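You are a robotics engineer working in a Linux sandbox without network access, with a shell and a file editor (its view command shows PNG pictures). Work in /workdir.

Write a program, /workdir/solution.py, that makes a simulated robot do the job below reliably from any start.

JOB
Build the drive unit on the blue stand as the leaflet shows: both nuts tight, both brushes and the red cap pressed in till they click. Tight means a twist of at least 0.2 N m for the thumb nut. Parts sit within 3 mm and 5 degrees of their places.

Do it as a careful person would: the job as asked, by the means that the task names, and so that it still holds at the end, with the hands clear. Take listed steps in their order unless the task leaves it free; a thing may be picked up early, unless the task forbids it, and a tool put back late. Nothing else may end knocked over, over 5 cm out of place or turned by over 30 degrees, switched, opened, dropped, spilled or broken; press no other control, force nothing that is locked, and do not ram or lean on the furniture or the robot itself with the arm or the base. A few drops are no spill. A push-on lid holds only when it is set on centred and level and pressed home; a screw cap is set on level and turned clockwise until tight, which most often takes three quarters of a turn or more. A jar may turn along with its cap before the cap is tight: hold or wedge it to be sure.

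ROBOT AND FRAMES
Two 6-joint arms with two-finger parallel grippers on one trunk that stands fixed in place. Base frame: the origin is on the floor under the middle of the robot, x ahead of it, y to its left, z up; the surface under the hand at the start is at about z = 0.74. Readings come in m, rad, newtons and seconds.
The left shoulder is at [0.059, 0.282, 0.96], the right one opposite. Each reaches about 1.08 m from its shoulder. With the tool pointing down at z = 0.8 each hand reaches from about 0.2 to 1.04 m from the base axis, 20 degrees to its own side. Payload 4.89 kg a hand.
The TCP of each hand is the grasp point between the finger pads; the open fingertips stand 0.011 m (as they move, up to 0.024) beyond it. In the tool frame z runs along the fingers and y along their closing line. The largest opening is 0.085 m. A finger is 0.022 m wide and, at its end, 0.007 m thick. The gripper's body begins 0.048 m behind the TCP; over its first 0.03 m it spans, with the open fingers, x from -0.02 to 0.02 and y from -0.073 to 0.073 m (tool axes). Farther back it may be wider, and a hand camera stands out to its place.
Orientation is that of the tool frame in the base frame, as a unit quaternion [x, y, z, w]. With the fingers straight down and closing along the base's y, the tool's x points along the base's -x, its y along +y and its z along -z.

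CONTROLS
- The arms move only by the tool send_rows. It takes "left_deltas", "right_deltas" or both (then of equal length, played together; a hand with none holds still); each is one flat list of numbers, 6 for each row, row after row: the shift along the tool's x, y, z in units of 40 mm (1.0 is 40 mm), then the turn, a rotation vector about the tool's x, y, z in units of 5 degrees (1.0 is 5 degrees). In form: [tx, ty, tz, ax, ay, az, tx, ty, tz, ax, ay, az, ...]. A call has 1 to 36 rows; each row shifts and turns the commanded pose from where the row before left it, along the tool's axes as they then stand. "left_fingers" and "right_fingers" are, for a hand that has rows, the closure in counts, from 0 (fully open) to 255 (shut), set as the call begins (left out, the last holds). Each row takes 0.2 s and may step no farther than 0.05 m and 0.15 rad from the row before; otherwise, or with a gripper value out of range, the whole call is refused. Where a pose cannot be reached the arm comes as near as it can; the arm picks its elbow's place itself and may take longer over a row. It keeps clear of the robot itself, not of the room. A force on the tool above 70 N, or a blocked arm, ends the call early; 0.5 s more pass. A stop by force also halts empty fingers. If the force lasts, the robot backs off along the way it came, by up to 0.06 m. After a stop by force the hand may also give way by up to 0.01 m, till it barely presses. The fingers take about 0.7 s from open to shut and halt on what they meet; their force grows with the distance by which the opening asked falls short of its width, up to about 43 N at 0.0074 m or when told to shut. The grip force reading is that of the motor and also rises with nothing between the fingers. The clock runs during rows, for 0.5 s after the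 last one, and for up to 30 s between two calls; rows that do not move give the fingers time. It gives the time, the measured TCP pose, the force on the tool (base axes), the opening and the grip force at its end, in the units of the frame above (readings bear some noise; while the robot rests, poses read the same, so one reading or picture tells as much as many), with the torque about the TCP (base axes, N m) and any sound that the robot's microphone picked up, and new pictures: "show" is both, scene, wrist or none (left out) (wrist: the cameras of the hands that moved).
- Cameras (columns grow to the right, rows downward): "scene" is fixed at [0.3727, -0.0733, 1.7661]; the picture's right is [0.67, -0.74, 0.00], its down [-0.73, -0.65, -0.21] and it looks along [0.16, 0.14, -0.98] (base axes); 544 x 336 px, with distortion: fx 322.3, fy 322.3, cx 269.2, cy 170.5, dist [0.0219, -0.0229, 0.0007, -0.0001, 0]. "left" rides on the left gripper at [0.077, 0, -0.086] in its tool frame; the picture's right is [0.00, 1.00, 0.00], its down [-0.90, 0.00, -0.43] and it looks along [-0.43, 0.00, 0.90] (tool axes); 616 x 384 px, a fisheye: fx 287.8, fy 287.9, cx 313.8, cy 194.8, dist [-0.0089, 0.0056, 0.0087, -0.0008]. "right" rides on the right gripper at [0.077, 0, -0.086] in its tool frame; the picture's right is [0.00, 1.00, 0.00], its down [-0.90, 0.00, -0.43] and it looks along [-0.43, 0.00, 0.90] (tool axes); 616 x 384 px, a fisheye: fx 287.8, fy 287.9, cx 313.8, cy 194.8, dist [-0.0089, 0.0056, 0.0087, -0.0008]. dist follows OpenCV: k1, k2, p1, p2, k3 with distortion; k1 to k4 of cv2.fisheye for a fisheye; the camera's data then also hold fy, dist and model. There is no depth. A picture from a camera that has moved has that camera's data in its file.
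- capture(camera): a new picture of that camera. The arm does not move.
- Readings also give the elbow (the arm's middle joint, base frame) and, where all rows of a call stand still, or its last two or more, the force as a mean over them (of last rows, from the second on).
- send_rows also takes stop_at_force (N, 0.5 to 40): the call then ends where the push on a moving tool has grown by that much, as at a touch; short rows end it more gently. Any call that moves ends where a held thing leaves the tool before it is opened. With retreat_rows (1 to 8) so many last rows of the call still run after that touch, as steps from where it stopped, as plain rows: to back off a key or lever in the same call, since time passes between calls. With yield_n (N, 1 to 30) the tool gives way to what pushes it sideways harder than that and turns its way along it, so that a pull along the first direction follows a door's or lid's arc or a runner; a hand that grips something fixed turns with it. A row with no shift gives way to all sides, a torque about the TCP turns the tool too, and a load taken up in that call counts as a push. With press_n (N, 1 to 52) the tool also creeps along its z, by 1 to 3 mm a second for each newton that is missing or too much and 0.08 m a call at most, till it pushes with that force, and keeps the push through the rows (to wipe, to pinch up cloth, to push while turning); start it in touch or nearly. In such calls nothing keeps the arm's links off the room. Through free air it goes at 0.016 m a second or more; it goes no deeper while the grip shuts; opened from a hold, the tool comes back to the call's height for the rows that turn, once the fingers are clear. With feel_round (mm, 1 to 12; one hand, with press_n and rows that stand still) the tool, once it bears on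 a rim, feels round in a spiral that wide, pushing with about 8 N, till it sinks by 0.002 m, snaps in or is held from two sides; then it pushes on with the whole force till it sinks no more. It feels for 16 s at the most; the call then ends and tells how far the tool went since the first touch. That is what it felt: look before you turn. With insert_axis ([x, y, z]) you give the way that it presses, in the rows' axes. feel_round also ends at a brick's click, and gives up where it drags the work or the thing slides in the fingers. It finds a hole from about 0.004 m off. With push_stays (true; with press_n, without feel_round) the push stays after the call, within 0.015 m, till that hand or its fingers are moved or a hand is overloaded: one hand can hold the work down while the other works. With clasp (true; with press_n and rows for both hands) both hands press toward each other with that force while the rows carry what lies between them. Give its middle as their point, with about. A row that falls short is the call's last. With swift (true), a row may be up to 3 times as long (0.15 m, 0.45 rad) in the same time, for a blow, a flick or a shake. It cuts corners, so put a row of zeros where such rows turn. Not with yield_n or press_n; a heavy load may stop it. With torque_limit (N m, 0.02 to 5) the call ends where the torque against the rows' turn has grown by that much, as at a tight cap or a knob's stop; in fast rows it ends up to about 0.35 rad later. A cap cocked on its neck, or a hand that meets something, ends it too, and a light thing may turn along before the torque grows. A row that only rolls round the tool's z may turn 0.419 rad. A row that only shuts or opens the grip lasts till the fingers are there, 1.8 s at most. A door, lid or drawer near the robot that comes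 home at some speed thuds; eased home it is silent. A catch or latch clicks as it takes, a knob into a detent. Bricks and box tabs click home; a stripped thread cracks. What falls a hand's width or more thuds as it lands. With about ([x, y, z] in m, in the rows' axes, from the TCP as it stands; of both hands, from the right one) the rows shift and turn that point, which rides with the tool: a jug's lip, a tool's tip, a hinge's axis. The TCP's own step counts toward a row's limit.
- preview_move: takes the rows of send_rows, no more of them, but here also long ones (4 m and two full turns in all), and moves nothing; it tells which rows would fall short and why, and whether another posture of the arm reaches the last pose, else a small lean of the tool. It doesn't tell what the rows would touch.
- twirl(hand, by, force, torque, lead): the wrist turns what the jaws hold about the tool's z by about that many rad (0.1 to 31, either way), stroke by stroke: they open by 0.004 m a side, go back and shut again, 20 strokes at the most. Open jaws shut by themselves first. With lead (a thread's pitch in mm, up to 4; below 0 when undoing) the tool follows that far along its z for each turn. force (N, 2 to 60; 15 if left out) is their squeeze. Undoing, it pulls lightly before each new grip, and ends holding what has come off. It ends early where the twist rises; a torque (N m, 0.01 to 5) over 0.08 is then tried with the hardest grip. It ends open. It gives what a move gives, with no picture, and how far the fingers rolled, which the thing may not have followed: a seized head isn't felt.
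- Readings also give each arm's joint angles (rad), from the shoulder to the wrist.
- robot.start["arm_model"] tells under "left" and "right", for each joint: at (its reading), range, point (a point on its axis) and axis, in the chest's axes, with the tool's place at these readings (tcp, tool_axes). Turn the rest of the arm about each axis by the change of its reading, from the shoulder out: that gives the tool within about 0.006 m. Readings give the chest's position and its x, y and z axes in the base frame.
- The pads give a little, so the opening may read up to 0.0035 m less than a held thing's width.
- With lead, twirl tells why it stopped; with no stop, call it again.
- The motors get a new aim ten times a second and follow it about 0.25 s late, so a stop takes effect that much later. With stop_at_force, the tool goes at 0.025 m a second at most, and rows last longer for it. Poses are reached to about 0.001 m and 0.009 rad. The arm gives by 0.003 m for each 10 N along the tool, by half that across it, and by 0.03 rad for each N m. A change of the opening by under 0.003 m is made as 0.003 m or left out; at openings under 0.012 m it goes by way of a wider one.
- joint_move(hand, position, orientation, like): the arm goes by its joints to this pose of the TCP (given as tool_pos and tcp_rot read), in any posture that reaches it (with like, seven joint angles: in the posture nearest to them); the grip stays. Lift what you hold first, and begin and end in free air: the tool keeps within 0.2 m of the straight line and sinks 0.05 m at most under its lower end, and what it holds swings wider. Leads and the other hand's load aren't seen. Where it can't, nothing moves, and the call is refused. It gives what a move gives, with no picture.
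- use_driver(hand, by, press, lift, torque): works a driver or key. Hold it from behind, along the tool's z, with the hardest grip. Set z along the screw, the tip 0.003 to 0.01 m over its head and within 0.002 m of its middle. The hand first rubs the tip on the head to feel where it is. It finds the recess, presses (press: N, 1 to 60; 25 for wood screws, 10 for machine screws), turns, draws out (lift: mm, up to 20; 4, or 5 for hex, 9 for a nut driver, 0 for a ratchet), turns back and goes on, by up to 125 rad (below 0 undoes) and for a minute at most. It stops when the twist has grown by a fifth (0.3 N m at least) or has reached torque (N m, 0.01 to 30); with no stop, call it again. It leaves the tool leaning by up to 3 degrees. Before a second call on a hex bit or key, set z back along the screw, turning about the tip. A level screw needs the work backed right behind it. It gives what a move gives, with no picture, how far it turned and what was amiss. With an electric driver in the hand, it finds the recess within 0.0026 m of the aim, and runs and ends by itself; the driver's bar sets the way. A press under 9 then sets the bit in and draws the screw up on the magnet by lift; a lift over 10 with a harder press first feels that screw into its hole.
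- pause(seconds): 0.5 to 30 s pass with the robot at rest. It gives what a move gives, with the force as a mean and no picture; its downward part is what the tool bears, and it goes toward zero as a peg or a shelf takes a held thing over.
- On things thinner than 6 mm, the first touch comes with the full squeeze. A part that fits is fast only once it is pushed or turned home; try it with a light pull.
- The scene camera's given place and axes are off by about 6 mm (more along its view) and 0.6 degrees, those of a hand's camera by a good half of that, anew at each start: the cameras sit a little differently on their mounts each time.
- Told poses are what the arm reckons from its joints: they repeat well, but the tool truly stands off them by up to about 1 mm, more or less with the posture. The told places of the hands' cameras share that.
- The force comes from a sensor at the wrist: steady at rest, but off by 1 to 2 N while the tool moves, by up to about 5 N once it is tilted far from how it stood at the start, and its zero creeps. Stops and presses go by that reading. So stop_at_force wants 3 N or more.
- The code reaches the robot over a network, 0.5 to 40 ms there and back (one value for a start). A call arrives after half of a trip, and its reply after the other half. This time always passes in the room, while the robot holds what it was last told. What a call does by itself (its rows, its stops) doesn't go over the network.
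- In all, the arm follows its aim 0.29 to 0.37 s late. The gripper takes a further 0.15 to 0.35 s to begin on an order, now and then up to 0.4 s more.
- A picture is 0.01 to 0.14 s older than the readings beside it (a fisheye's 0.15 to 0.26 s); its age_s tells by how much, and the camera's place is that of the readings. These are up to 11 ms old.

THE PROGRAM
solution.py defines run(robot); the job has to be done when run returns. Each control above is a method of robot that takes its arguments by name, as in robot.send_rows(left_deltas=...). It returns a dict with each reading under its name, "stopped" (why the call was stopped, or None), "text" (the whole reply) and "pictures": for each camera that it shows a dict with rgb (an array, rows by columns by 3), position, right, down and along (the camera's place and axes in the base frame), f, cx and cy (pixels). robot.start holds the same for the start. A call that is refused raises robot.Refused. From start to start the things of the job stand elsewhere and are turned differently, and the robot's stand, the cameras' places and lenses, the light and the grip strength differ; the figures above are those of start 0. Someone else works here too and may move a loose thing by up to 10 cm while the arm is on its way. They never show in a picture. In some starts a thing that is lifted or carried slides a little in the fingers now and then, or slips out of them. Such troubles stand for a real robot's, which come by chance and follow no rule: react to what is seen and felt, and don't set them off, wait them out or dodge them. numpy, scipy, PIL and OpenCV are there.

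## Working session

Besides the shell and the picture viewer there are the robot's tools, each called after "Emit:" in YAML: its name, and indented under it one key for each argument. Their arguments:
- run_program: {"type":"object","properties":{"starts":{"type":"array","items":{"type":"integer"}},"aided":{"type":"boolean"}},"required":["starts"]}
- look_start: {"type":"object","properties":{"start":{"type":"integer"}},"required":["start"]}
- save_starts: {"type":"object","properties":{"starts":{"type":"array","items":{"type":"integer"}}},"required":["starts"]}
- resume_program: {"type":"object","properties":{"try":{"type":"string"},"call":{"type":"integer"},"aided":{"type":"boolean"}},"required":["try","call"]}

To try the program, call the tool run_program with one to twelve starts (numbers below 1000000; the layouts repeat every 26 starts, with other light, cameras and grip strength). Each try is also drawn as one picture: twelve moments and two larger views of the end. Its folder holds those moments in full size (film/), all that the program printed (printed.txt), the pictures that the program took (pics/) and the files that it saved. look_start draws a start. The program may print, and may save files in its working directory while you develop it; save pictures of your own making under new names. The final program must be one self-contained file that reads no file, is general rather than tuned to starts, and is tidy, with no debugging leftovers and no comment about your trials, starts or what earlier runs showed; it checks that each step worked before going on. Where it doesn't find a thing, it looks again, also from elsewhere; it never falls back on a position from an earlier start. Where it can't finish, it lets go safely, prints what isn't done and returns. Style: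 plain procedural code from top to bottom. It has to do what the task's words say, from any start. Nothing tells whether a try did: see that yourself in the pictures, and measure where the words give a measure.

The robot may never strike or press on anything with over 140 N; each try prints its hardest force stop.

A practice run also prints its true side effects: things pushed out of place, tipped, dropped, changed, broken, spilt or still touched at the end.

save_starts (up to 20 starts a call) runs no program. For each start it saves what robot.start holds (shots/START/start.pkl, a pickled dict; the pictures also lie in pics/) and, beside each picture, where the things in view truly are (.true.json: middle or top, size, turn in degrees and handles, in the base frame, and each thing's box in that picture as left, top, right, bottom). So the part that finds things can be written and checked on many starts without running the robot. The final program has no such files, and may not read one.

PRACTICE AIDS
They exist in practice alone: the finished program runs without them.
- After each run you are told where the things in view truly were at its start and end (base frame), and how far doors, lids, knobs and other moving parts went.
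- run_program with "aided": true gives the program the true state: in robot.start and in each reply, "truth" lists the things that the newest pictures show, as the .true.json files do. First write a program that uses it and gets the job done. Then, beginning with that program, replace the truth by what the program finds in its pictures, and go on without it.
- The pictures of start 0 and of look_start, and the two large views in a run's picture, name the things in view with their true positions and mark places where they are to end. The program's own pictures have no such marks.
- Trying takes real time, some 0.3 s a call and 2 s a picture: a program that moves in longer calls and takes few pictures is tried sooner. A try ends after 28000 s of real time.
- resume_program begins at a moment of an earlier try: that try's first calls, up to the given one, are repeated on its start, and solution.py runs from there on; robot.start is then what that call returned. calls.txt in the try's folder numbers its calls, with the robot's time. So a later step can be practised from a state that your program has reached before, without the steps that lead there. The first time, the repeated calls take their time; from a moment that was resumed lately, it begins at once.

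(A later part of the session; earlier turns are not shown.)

```bash
cd /workdir; ls; wc -l src/*
```

```text
__pycache__
all11.sh
body.py
body_parts.py
build.sh
cache.pkl
cam.py
cells
cols.npy
core.py
dev.py
dims.py
exlib.py
harness.py
mk.sh
par.json
pics
runs
s20_78.pkl
shots
solution.py
src
start0
t1.py
t10.py
t11.py
t12.py
t13.py
t2.py
t3.py
t4.py
t5.py
t5b.py
t6.py
t7.py
t8.py
t9.py
tools_view.py
truth.py
view
vv.py
   97 src/10_basics.py
  141 src/20_shapes.py
   67 src/25_parts.py
   75 src/30_camera.py
   50 src/35_colours.py
  128 src/40_fit.py
  239 src/45_find.py
  142 src/60_arms.py
  117 src/65_clear.py
  115 src/70_survey.py
  133 src/75_grasp.py
  107 src/78_seats.py
  137 src/80_pick.py
  147 src/85_fit.py
   19 src/90_run.py
 1714 total
```

```bash
cd /workdir; cat src/10_basics.py src/20_shapes.py src/25_parts.py src/30_camera.py src/35_colours.py
```

```text
"""Builds the drive unit on the blue stand, in the order of its leaflet.

Lengths are in millimetres and angles in degrees. A pose is a 4 x 4 matrix in the base frame.
"""
import functools
import itertools

import cv2
import numpy as np
from scipy import ndimage
from scipy.spatial import cKDTree
from scipy.spatial.transform import Rotation

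cv2.setNumThreads(1)

BENCH = 740.0
X, Y, Z = np.eye(3)


class Record:
    def __init__(self, **fields):
        self.__dict__.update(fields)


# ---------------------------------------------------------------- poses

def unit(v):
    v = np.asarray(v, float)
    return v / np.maximum(np.linalg.norm(v, axis=-1, keepdims=True), 1e-9)


def norm(v):
    return np.linalg.norm(v, axis=-1)


def angle_between(a, b):
    return float(np.degrees(np.arccos(np.clip(unit(a) @ unit(b), -1, 1))))


def swing_to(a, b):
    """The rotation vector that turns one direction into another."""
    return unit(np.cross(a, b)) * angle_between(a, b)


def shift(v):
    pose = np.eye(4)
    pose[:3, 3] = v
    return pose


def turn(rotation_vector, about=(0, 0, 0)):
    pose = np.eye(4)
    pose[:3, :3] = cv2.Rodrigues(np.radians(np.asarray(rotation_vector, float)))[0]
    pose[:3, 3] = about - pose[:3, :3] @ about
    return pose


def turn_of(pose):
    return np.degrees(cv2.Rodrigues(np.ascontiguousarray(pose[:3, :3]))[0].ravel())


def inverse(pose):
    back = np.eye(4)
    back[:3, :3] = pose[:3, :3].T
    back[:3, 3] = -pose[:3, :3].T @ pose[:3, 3]
    return back


def apply(pose, points):
    return np.asarray(points) @ pose[:3, :3].T + pose[:3, 3]


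def frame(origin, z, y=None):
    """The pose at origin with the given z axis, and a y axis as near to y as can be."""
    z = unit(z)
    if y is None:
        y = Y if abs(z[1]) < 0.9 else X
    x = unit(np.cross(y, z))
    pose = shift(origin)
    pose[:3, :3] = np.column_stack([x, np.cross(z, x), z])
    return pose


def heading(degrees):
    return np.array([np.cos(np.radians(degrees)), np.sin(np.radians(degrees)), 0.0])


def between(a, b, share):
    pose = a @ turn(share * turn_of(inverse(a) @ b))
    pose[:3, 3] = a[:3, 3] + share * (b[:3, 3] - a[:3, 3])
    return pose


def thinned(count, most):
    return np.linspace(0, count - 1, min(count, most)).astype(int)


# ---------------------------------------------------------------- shapes

AIR, GREEN, WOOD, BLUE, GOLD, COPPER, RED, DARK, PALE, IRON = range(10)
VOXEL = 0.6


def circle(diameter, x=0, y=0, corners=40, start=0):
    angles = np.radians(start + np.arange(corners) * 360 / corners)
    return np.column_stack([np.cos(angles), np.sin(angles)]) * diameter / 2 + (x, y)


def hull(*outlines):
    return cv2.convexHull(np.vstack(outlines).astype(np.float32))[:, 0].astype(float)


def box(length, width, x=0, y=0, radius=0, angle=0):
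    corners = np.array([(1, 1), (-1, 1), (-1, -1), (1, -1)]) * (length / 2 - radius, width / 2 - radius) + (x, y)
    if radius:
        corners = hull(*[circle(2 * radius, *corner, corners=20) for corner in corners])
    return corners @ turn(angle * Z)[:2, :2].T


def prism(outline, low, high, colour, taper=1.0, axes=(0, 1, 2)):
    """A convex outline drawn out along the last of the axes. With the colour AIR it cuts a hole."""
    sides = np.roll(outline, -1, 0) - outline
    return Record(outline=outline, middle=outline.mean(0), sides=sides, normals=unit(sides[:, ::-1] * (1, -1)),
                  low=low, high=high, colour=colour, taper=taper, axes=axes)


def rod(diameter, low, high, colour, x=0, y=0, top=None, axes=(0, 1, 2)):
    return prism(circle(diameter, x, y), low, high, colour, (top or diameter) / diameter, axes)


def prism_scale(solid, height):
    return 1 + (solid.taper - 1) * (height - solid.low) / (solid.high - solid.low)


def paint(solids, coordinates):
    """The colour at the given x, y and z coordinates, which broadcast against each other."""
    colours = np.zeros(np.broadcast(*coordinates).shape, np.uint8)
    for solid in solids:
        u, v, w = (coordinates[axis] for axis in solid.axes)
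        planes = solid.normals / np.sum(solid.normals * (solid.outline - solid.middle), 1, keepdims=True)
        gauge = np.max(np.multiply.outer(u - solid.middle[0], planes[:, 0])
                       + np.multiply.outer(v - solid.middle[1], planes[:, 1]), -1)
        colours[gauge <= np.where((w >= solid.low) & (w <= solid.high), prism_scale(solid, w), -1)] = solid.colour
    return colours


def prism_points(solid, flat, height):
    height = np.broadcast_to(height, len(flat)).astype(float)
    flat = solid.middle + (flat - solid.middle) * prism_scale(solid, height)[:, None]
    return np.column_stack([flat, height])[:, np.argsort(solid.axes)]


def prism_normals(solid):
    slope = np.sum(solid.normals * (solid.outline - solid.middle), 1) * (1 - solid.taper) / (solid.high - solid.low)
    return unit(np.column_stack([solid.normals, slope]))[:, np.argsort(solid.axes)]


def rim_edges(solids, solid, spacing):
    """Edge samples round both ends of a prism: place, tangent, two face normals, way out, sharpness."""
    ends = np.cumsum(norm(solid.sides))
    count = max(12, int(ends[-1] / spacing))
    along = (np.arange(count) + 0.37) * ends[-1] / count
    side = np.searchsorted(ends, along)
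    flat = solid.outline[side] + solid.sides[side] * (1 - (ends[side] - along) / norm(solid.sides)[side])[:, None]
    order = np.argsort(solid.axes)
    tangent = np.column_stack([unit(solid.sides)[side], np.zeros(count)])[:, order]
    wall = prism_normals(solid)[side]
    for height, sign in ((solid.low, -1), (solid.high, 1)):
        points = prism_points(solid, flat, height)
        cap = np.tile(sign * Z[order], (count, 1))
        level = np.cross(tangent, Z[order])
        ways = np.array([np.cos(a) * level + np.sin(a) * cap for a in np.radians(np.arange(12) * 30 + 15)])
        around = paint(solids, np.moveaxis(points + 0.12 * ways, -1, 0))
        filled = np.sum(around > 0, 0)
        two_colours = around.max(0) != np.where(around > 0, around, 99).min(0)
        keep = (filled > 0) & (filled < 12) & ((filled < 6) | (filled > 8) | two_colours)
        out = unit(np.sum(ways * (around == 0)[..., None], 0))
        flip = -1 if solid.colour == AIR else 1
        yield np.column_stack([points, tangent, flip * wall, cap, out, np.ones(count)])[keep]


def side_edges(solids, solid, spacing):
    """Edge samples along a prism's side. Those that aren't sharp count only where they form the outline."""
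    count = max(1, round((solid.high - solid.low) / spacing))
    heights = solid.low + (np.arange(count) + 0.5) * (solid.high - solid.low) / count
    flat = np.tile(solid.outline, (count, 1))
    heights = np.repeat(heights, len(solid.outline))
    points = prism_points(solid, flat, heights)
    tangent = unit(prism_points(solid, flat, heights + 1) - points)
    normals = prism_normals(solid) * (-1 if solid.colour == AIR else 1)
    first, second = np.tile(normals, (count, 1)), np.tile(np.roll(normals, 1, 0), (count, 1))
    out = unit(first + second)
    keep = (paint(solids, (points + 0.2 * out).T) == AIR) & (paint(solids, (points - 0.2 * out).T) != AIR)
    return np.column_stack([points, tangent, first, second, out, np.sum(first * second, 1) < 0.8])[keep]


def make_shape(solids, spacing=2.0):
    """Voxels to tell what hides what, edge samples to fit to pictures, and coloured surface points."""
    corners = np.vstack([prism_points(solid, solid.outline, height)
                         for solid in solids if solid.colour != AIR for height in (solid.low, solid.high)])
    low, high = corners.min(0), corners.max(0)
    origin = low - 1.5 * VOXEL
    grid = paint(solids, np.ix_(*[np.arange(a, b + 2 * VOXEL, VOXEL) for a, b in zip(origin, high)]))
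    cells = np.argwhere((grid > 0) & ~ndimage.binary_erosion(grid > 0))
    cells = np.random.default_rng(0).permutation(cells)
    _, first = np.unique((cells * VOXEL // spacing) @ (1, 1e3, 1e6), return_index=True)
    cells = cells[np.sort(first)]
    edges = np.vstack([block for solid in solids
                       for block in (*rim_edges(solids, solid, spacing), side_edges(solids, solid, spacing))])
    steps = np.array(list(itertools.product(range(-2, 3), repeat=3)))
    normals = unit((np.pad(grid, 2)[tuple((cells + 2 + steps[:, None]).T)] == AIR) @ steps)
    middle = (low + high) / 2
    core = ndimage.binary_erosion(ndimage.binary_fill_holes(grid > 0, np.ones((3, 3, 1))), iterations=2)
    return Record(grid=grid, core=core, spacing=spacing, origin=origin, low=low, high=high, middle=middle, radius=norm(corners - middle).max(),
                  corners=corners, skin=origin + cells * VOXEL, normals=normals, colours=grid[tuple(cells.T)],
                  points=edges[:, 0:3], tangents=edges[:, 3:6], faces=(edges[:, 6:9], edges[:, 9:12]),
                  outward=edges[:, 12:15], sharp=edges[:, 15] > 0)


def colour_at(shape, points):
    cells = ((points - shape.origin) / VOXEL + 0.5).astype(np.int32)
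    return shape.grid.ravel()[np.ravel_multi_index(np.moveaxis(cells, -1, 0), shape.grid.shape, mode="clip")]


def hidden_by(shape, points, eye, first=1.0):
    """Which points the shape hides from the eye, all given in the shape's own frame."""
    ways = unit(eye - points)
    safe = np.where(np.abs(ways) < 1e-6, 1e-6, ways)
    a, b = (shape.low - points) / safe, (shape.high - points) / safe
    enter, leave = np.maximum(np.minimum(a, b).max(1), first), np.maximum(a, b).min(1)
    hidden = leave > enter
    if hidden.any():
        enter, leave = enter[hidden, None], leave[hidden, None]
        steps = enter + (leave - enter) * np.linspace(0, 1, int(np.clip((leave - enter).max() / 2, 6, 32))) ** 1.5
        hidden[hidden] = colour_at(shape, points[hidden, None] + ways[hidden, None] * steps[..., None]).any(1)
    return hidden


# ---------------------------------------------------------------- the kit

ROD = 39.0
SIDEWAYS = (1, 2, 0)
BOTH = (-1, 1)


def flange(tip):
    return hull(circle(56, corners=60), circle(tip, 0, ROD), circle(tip, 0, -ROD))


def kit_solids(v):
    """Every part with its z along the motor's axis, from its lowest face up; a brush from its tip back."""
    return {
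        "stand": [prism(box(116, 110), 0, 5.6, BLUE), prism(box(44, 100, radius=8), 5.6, 39.5, BLUE),
                  *[rod(13.2, 5.6, 6.3, PALE, 46.1 * a, 42.1 * b) for a in BOTH for b in BOTH],
                  *[rod(4, 39.5, 46, PALE, 0, 24.5 * a) for a in BOTH], rod(11.5, 8, 39.5, AIR)],
        "shield": [prism(flange(20), 0, 8, PALE), rod(38, 8, 14, PALE), rod(31.5, 8, 14, AIR), rod(15, 0, 8, AIR),
                   *[rod(5.4, 0, 8, AIR, 0, 24.5 * a) for a in BOTH],
                   *[rod(5.7, 8, 126, PALE, 0, ROD * a) for a in BOTH]],
        "field": [*[prism(box(6, 9, 24.7, angle=a + b), low, low + 8, COPPER)
                    for low in (0, 38) for a in (0, 180) for b in (-36, -18, 0, 18, 36)],
                  prism(flange(16), 8, 38, IRON), rod(42.8, 8, 38, AIR), *[rod(7, 8, 38, AIR, 0, ROD * a) for a in BOTH]],
        "armature": [rod(8.8, 0.5, 204, PALE), rod(15, 49.5, 55.5, PALE),
                     rod(24, 55.5, 58.5, COPPER, top=33), rod(33, 58.5, 68, COPPER),
                     rod(39.3, 68, 98, IRON), rod(33, 98, 105, COPPER),
                     rod(33, 105, 108, COPPER, top=24), rod(23.6, 108, 128.5, COPPER)],
        "bracket": [*[prism(box(14, 17, 21 * a), 0, 18, DARK) for a in BOTH],
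                    *[rod(14, low, low + 1, GOLD, 0, 8.3, axes=SIDEWAYS) for low in (-29, 28)],
                    rod(9, -29, 29, AIR, 0, 8.3, axes=SIDEWAYS),
                    prism(flange(20), 18, 25.2, PALE), rod(38.3, 25.2, 31.6, PALE),
                    rod(31.5, 25.2, 31.6, AIR), rod(15, 18, 25.2, AIR),
                    *[rod(7.4, 18, 25.2, AIR, 0, ROD * a) for a in BOTH]],
        "bearing": [rod(30, 0, 9, PALE), rod(24.6, 0, 9, RED), rod(16.4, 0, 9, PALE), rod(11, 0, 9, AIR)],
        "short sleeve": [rod(12.7, 0, 27, DARK), rod(7, 0, 27, AIR)],
        "long sleeve": [rod(12.9, 0, 35, PALE), rod(7, 0, 35, AIR)],
        "washer": [rod(18, 0, 2.4, PALE), rod(7.3, 0, 2.4, AIR)],
        "nut": [rod(15, 0, 6, GOLD), rod(25, 6, 14.6, GOLD), rod(6.2, 0, 14.6, AIR)],
        "brush": [prism(box(4.8, 4.8), 0, 7, IRON), rod(7.5, 7, 18.6, GOLD),
                  prism(circle(14.8, corners=8, start=22.5), 18.6, 35.4, DARK)],
        "collar": [rod(17.8, 0, 14.8, GOLD), rod(10.4, 0, 14.8, AIR)],
        "fan": [rod(56, 0, 1.5, GOLD), rod(20, 1.5, 12, GOLD),
                *[prism(box(18.4, 1.5, 18.8, angle=a), 1.5, 12, GOLD) for a in range(0, 360, 30)], rod(10.2, 0, 12, AIR)],
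        "pulley": [rod(40, 0, 3.5, PALE), rod(40, 3.5, 9, PALE, top=28), rod(28, 9, 14.5, PALE, top=40),
                   rod(40, 14.5, 18, PALE), rod(10.4, 0, 18, AIR)],
        "cap": [rod(17, 0, 11.1, RED), rod(17, 11.1, 14.5, RED, top=11.2), rod(10.4, 0, 10, AIR)],
        "rod's end": [rod(5.8, -16, 0, PALE)],
        "shaft's end": [rod(9.2, -20, 0, PALE)],
        "post": [prism(box(100, 80), 0, 9, WOOD), prism(box(40, 40, radius=4), 9, 61, WOOD),
                 rod(11.5, 20, 61, AIR)],
        "cradle": [prism(box(110, 80), 0, 9, WOOD),
                   *[prism(box(8, 32, 24 * a), 9, 29, WOOD) for a in BOTH]],
        "board": [prism(box(116, 210), 0, 9, WOOD)],
    }


FIXTURES = ("board", "post", "cradle")
KIT = ["shield", "short sleeve", "short sleeve", "bearing", "field", "long sleeve", "long sleeve", "armature", "bracket",
       "washer", "washer", "bearing", "nut", "nut", "brush", "brush", "collar", "fan", "pulley", "cap"]
SHAPES = {}


def build_shapes():
    for name, solids in kit_solids(lambda k, d: d).items():
        SHAPES[name] = make_shape(solids, 4.0 if name in FIXTURES + ("stand",) else 2.0 if name in KIT else 1.0)


# ---------------------------------------------------------------- pictures

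NOMINAL_MOUNT = np.array([[0, -0.9028, -0.4301, 76.9], [1, 0, 0, 0], [0, -0.4301, 0.9028, -85.8], [0, 0, 0, 1]])


def tip_reach(opening):
    """How far the fingertips stand beyond the TCP."""
    return np.sqrt(57.15 ** 2 - (opening / 2 - 6) ** 2) - 33


def hand_boxes(opening):
    """The hand as boxes in the tool frame: lowest corners and highest corners."""
    half, tip = opening / 2, tip_reach(opening)
    finger = [(-11, half, tip - 38, 11, half + 7, tip), (-8, half, tip - 38, 8, half + 13, tip - 6),
              (-15, half, tip - 60, 15, half + 31, tip - 38), (-20, 0.5 * half, -62, 20, 50 + 0.56 * half, tip - 58)]
    mirrored = [(a, -e, c, d, -b, f) for a, b, c, d, e, f in finger]
    body = [(-20, -60 - 0.32 * half, -100, 20, 60 + 0.32 * half, -56), (-16, -30, -100, 16, 30, -48),
            (-38, -38, -200, 38, 38, -99), (-56, -17, -121, -20, 17, -82), (38, -15, -126, 100, 15, -82)]
    boxes = np.array(finger + mirrored + body, float)
    return boxes[:, :3], boxes[:, 3:]


def project(view, points):
    local = (points - view.pose[:3, 3]) @ view.pose[:3, :3]
    aside = np.maximum(np.hypot(local[..., 0], local[..., 1]), 1e-9)
    angle = np.arctan2(aside, local[..., 2])
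    square = np.minimum(angle, 1.4) ** 2
    k = view.distortion
    radius = angle * (1 + square * (k[0] + square * (k[1] + square * (k[2] + square * k[3]))))
    return local[..., :2] * (radius / aside)[..., None] * view.focal + view.centre


def sight_lines(view, pixels):
    flat = (np.asarray(pixels, float) - view.centre) / view.focal
    radius = np.maximum(norm(flat), 1e-9)
    angle, k = radius, view.distortion
    for _ in range(4):
        square = angle ** 2
        angle = radius / (1 + square * (k[0] + square * (k[1] + square * (k[2] + square * k[3]))))
    local = np.concatenate([flat * (np.sin(angle) / radius)[..., None], np.cos(angle)[..., None]], -1)
    return local @ view.pose[:3, :3].T


def free_pixels(view, opening):
    """The part of a picture that shows neither the lens's dark rim nor the hand itself."""
    free = np.zeros(view.image.shape[:2], np.uint8)
    cv2.circle(free, tuple(int(c) for c in view.centre), int(1.07 * view.focal[0]), 1, -1)
    free[:3], free[-3:], free[:, :3], free[:, -3:] = 0, 0, 0, 0
    lows, highs = hand_boxes(opening)
    for low, high in zip(lows[:-3], highs[:-3]):
        corners = np.array(list(itertools.product(*zip(low - 0.7, high + 0.7))))
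        pixels = project(view, apply(view.tool, corners))
        cv2.fillConvexPoly(free, cv2.convexHull(np.round(pixels).astype(np.int32)), 0)
    return free


def make_view(picture, hand):
    """A hand camera's picture with its pose. The camera's axes are told more finely than the tool's."""
    tool = shift(hand.pose[:3, 3])
    told = np.column_stack([picture["right"], picture["down"], picture["along"]])
    tool[:3, :3] = Rotation.from_matrix(told @ NOMINAL_MOUNT[:3, :3].T).as_matrix()
    view = Record(hand=hand.name, tool=tool, pose=tool @ hand.mount, tint=hand.tint,
                  focal=np.array([picture["f"], picture["fy"]]), centre=np.array([picture["cx"], picture["cy"]]),
                  distortion=np.array(picture["dist"], float), colours=None,
                  image=cv2.GaussianBlur(np.asarray(picture["rgb"], np.float32), (0, 0), 0.7))
    view.free = free_pixels(view, hand.opening)
    return view


def look_up(layers, pixels, layer=None):
    columns = np.clip((pixels[..., 0] + 0.5).astype(np.int32), 0, layers.shape[-1] - 1)
    rows = np.clip((pixels[..., 1] + 0.5).astype(np.int32), 0, layers.shape[-2] - 1)
    return layers[rows, columns] if layer is None else layers[layer, rows, columns]


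# ---------------------------------------------------------------- colours

# Relative to the bench: the two ends of each colour's range of tints, its spread, its range of brightness.
PALETTE = {
    GREEN: ((-0.015, -0.015), (0.003, 0.004), 0.022, (-0.7, 0.4)),
    WOOD: ((0.26, -0.14), (0.38, -0.38), 0.04, (-1.3, 0.1)),
    BLUE: ((-0.08, 0.27), (-0.6, 0.62), 0.06, (-1.6, 0.6)),
    GOLD: ((0.12, -0.24), (0.4, -1.5), 0.08, (-1.6, 0.9)),
    COPPER: ((0.5, -0.34), (0.85, -1.0), 0.08, (-1.6, 0.9)),
    RED: ((0.42, 0.03), (1.2, -0.2), 0.08, (-1.2, 0.9)),
    DARK: ((0.02, 0.03), (0.09, 0.07), 0.05, (-4.0, -0.8)),
    PALE: ((0.06, 0.045), (0.14, 0.04), 0.035, (-0.45, 0.9)),
}


def tones(image):
    """Logarithms of red over green, blue over green, and brightness."""
    red, green, blue = (np.log(image[..., channel] + 8) for channel in range(3))
    return red - green, blue - green, np.maximum(np.maximum(red, green), blue)


def bench_tint(views):
    """The bench's pale green as one camera shows it; all other colours are judged against it."""
    samples = np.column_stack(tones(np.vstack([view.image[20:220:4, 150:-150:4].reshape(-1, 3) for view in views])))
    samples = samples[(samples[:, 2] > 4.4) & (samples[:, 2] < 5.55), :2]
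    tint = np.array([-0.08, -0.06])
    for width in (0.15, 0.1, 0.06, 0.03, 0.03, 0.02, 0.02):
        weights = np.exp(-0.5 * np.sum(((samples - tint) / width) ** 2, 1))
        tint = (weights @ samples + tint) / (weights.sum() + 1)
    return tint


def colour_layers(view):
    """For each colour of the palette, how likely each pixel is to have it, from 0 to 255."""
    if view.colours is None:
        red, blue, light = tones(view.image)
        red, blue = red - np.float32(view.tint[0]), blue - np.float32(view.tint[1])
        bench = light[(np.hypot(red, blue) < 0.025) & (light > 4.3) & (view.free > 0)]
        light = light - np.float32(np.percentile(np.r_[bench, np.full(1500, 5.15)], 65))
        layers = np.full((IRON + 1, *light.shape), 1e-4, np.float32)
        for colour, ((r0, b0), (r1, b1), spread, (dim, bright)) in PALETTE.items():
            share = np.clip(((red - r0) * (r1 - r0) + (blue - b0) * (b1 - b0)) / ((r1 - r0) ** 2 + (b1 - b0) ** 2), 0, 1)
            off = ((red - r0 - share * (r1 - r0)) ** 2 + (blue - b0 - share * (b1 - b0)) ** 2) / spread ** 2
            off = 1 + (off + ((light - np.clip(light, dim, bright)) / 0.14) ** 2) / 6
            layers[colour] = 0.05 / spread / np.square(off * off)
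        view.colours = (255 * layers / layers.sum(0)).astype(np.uint8)
        view.colours[IRON] = view.colours[DARK] + view.colours[PALE]
    return view.colours
```

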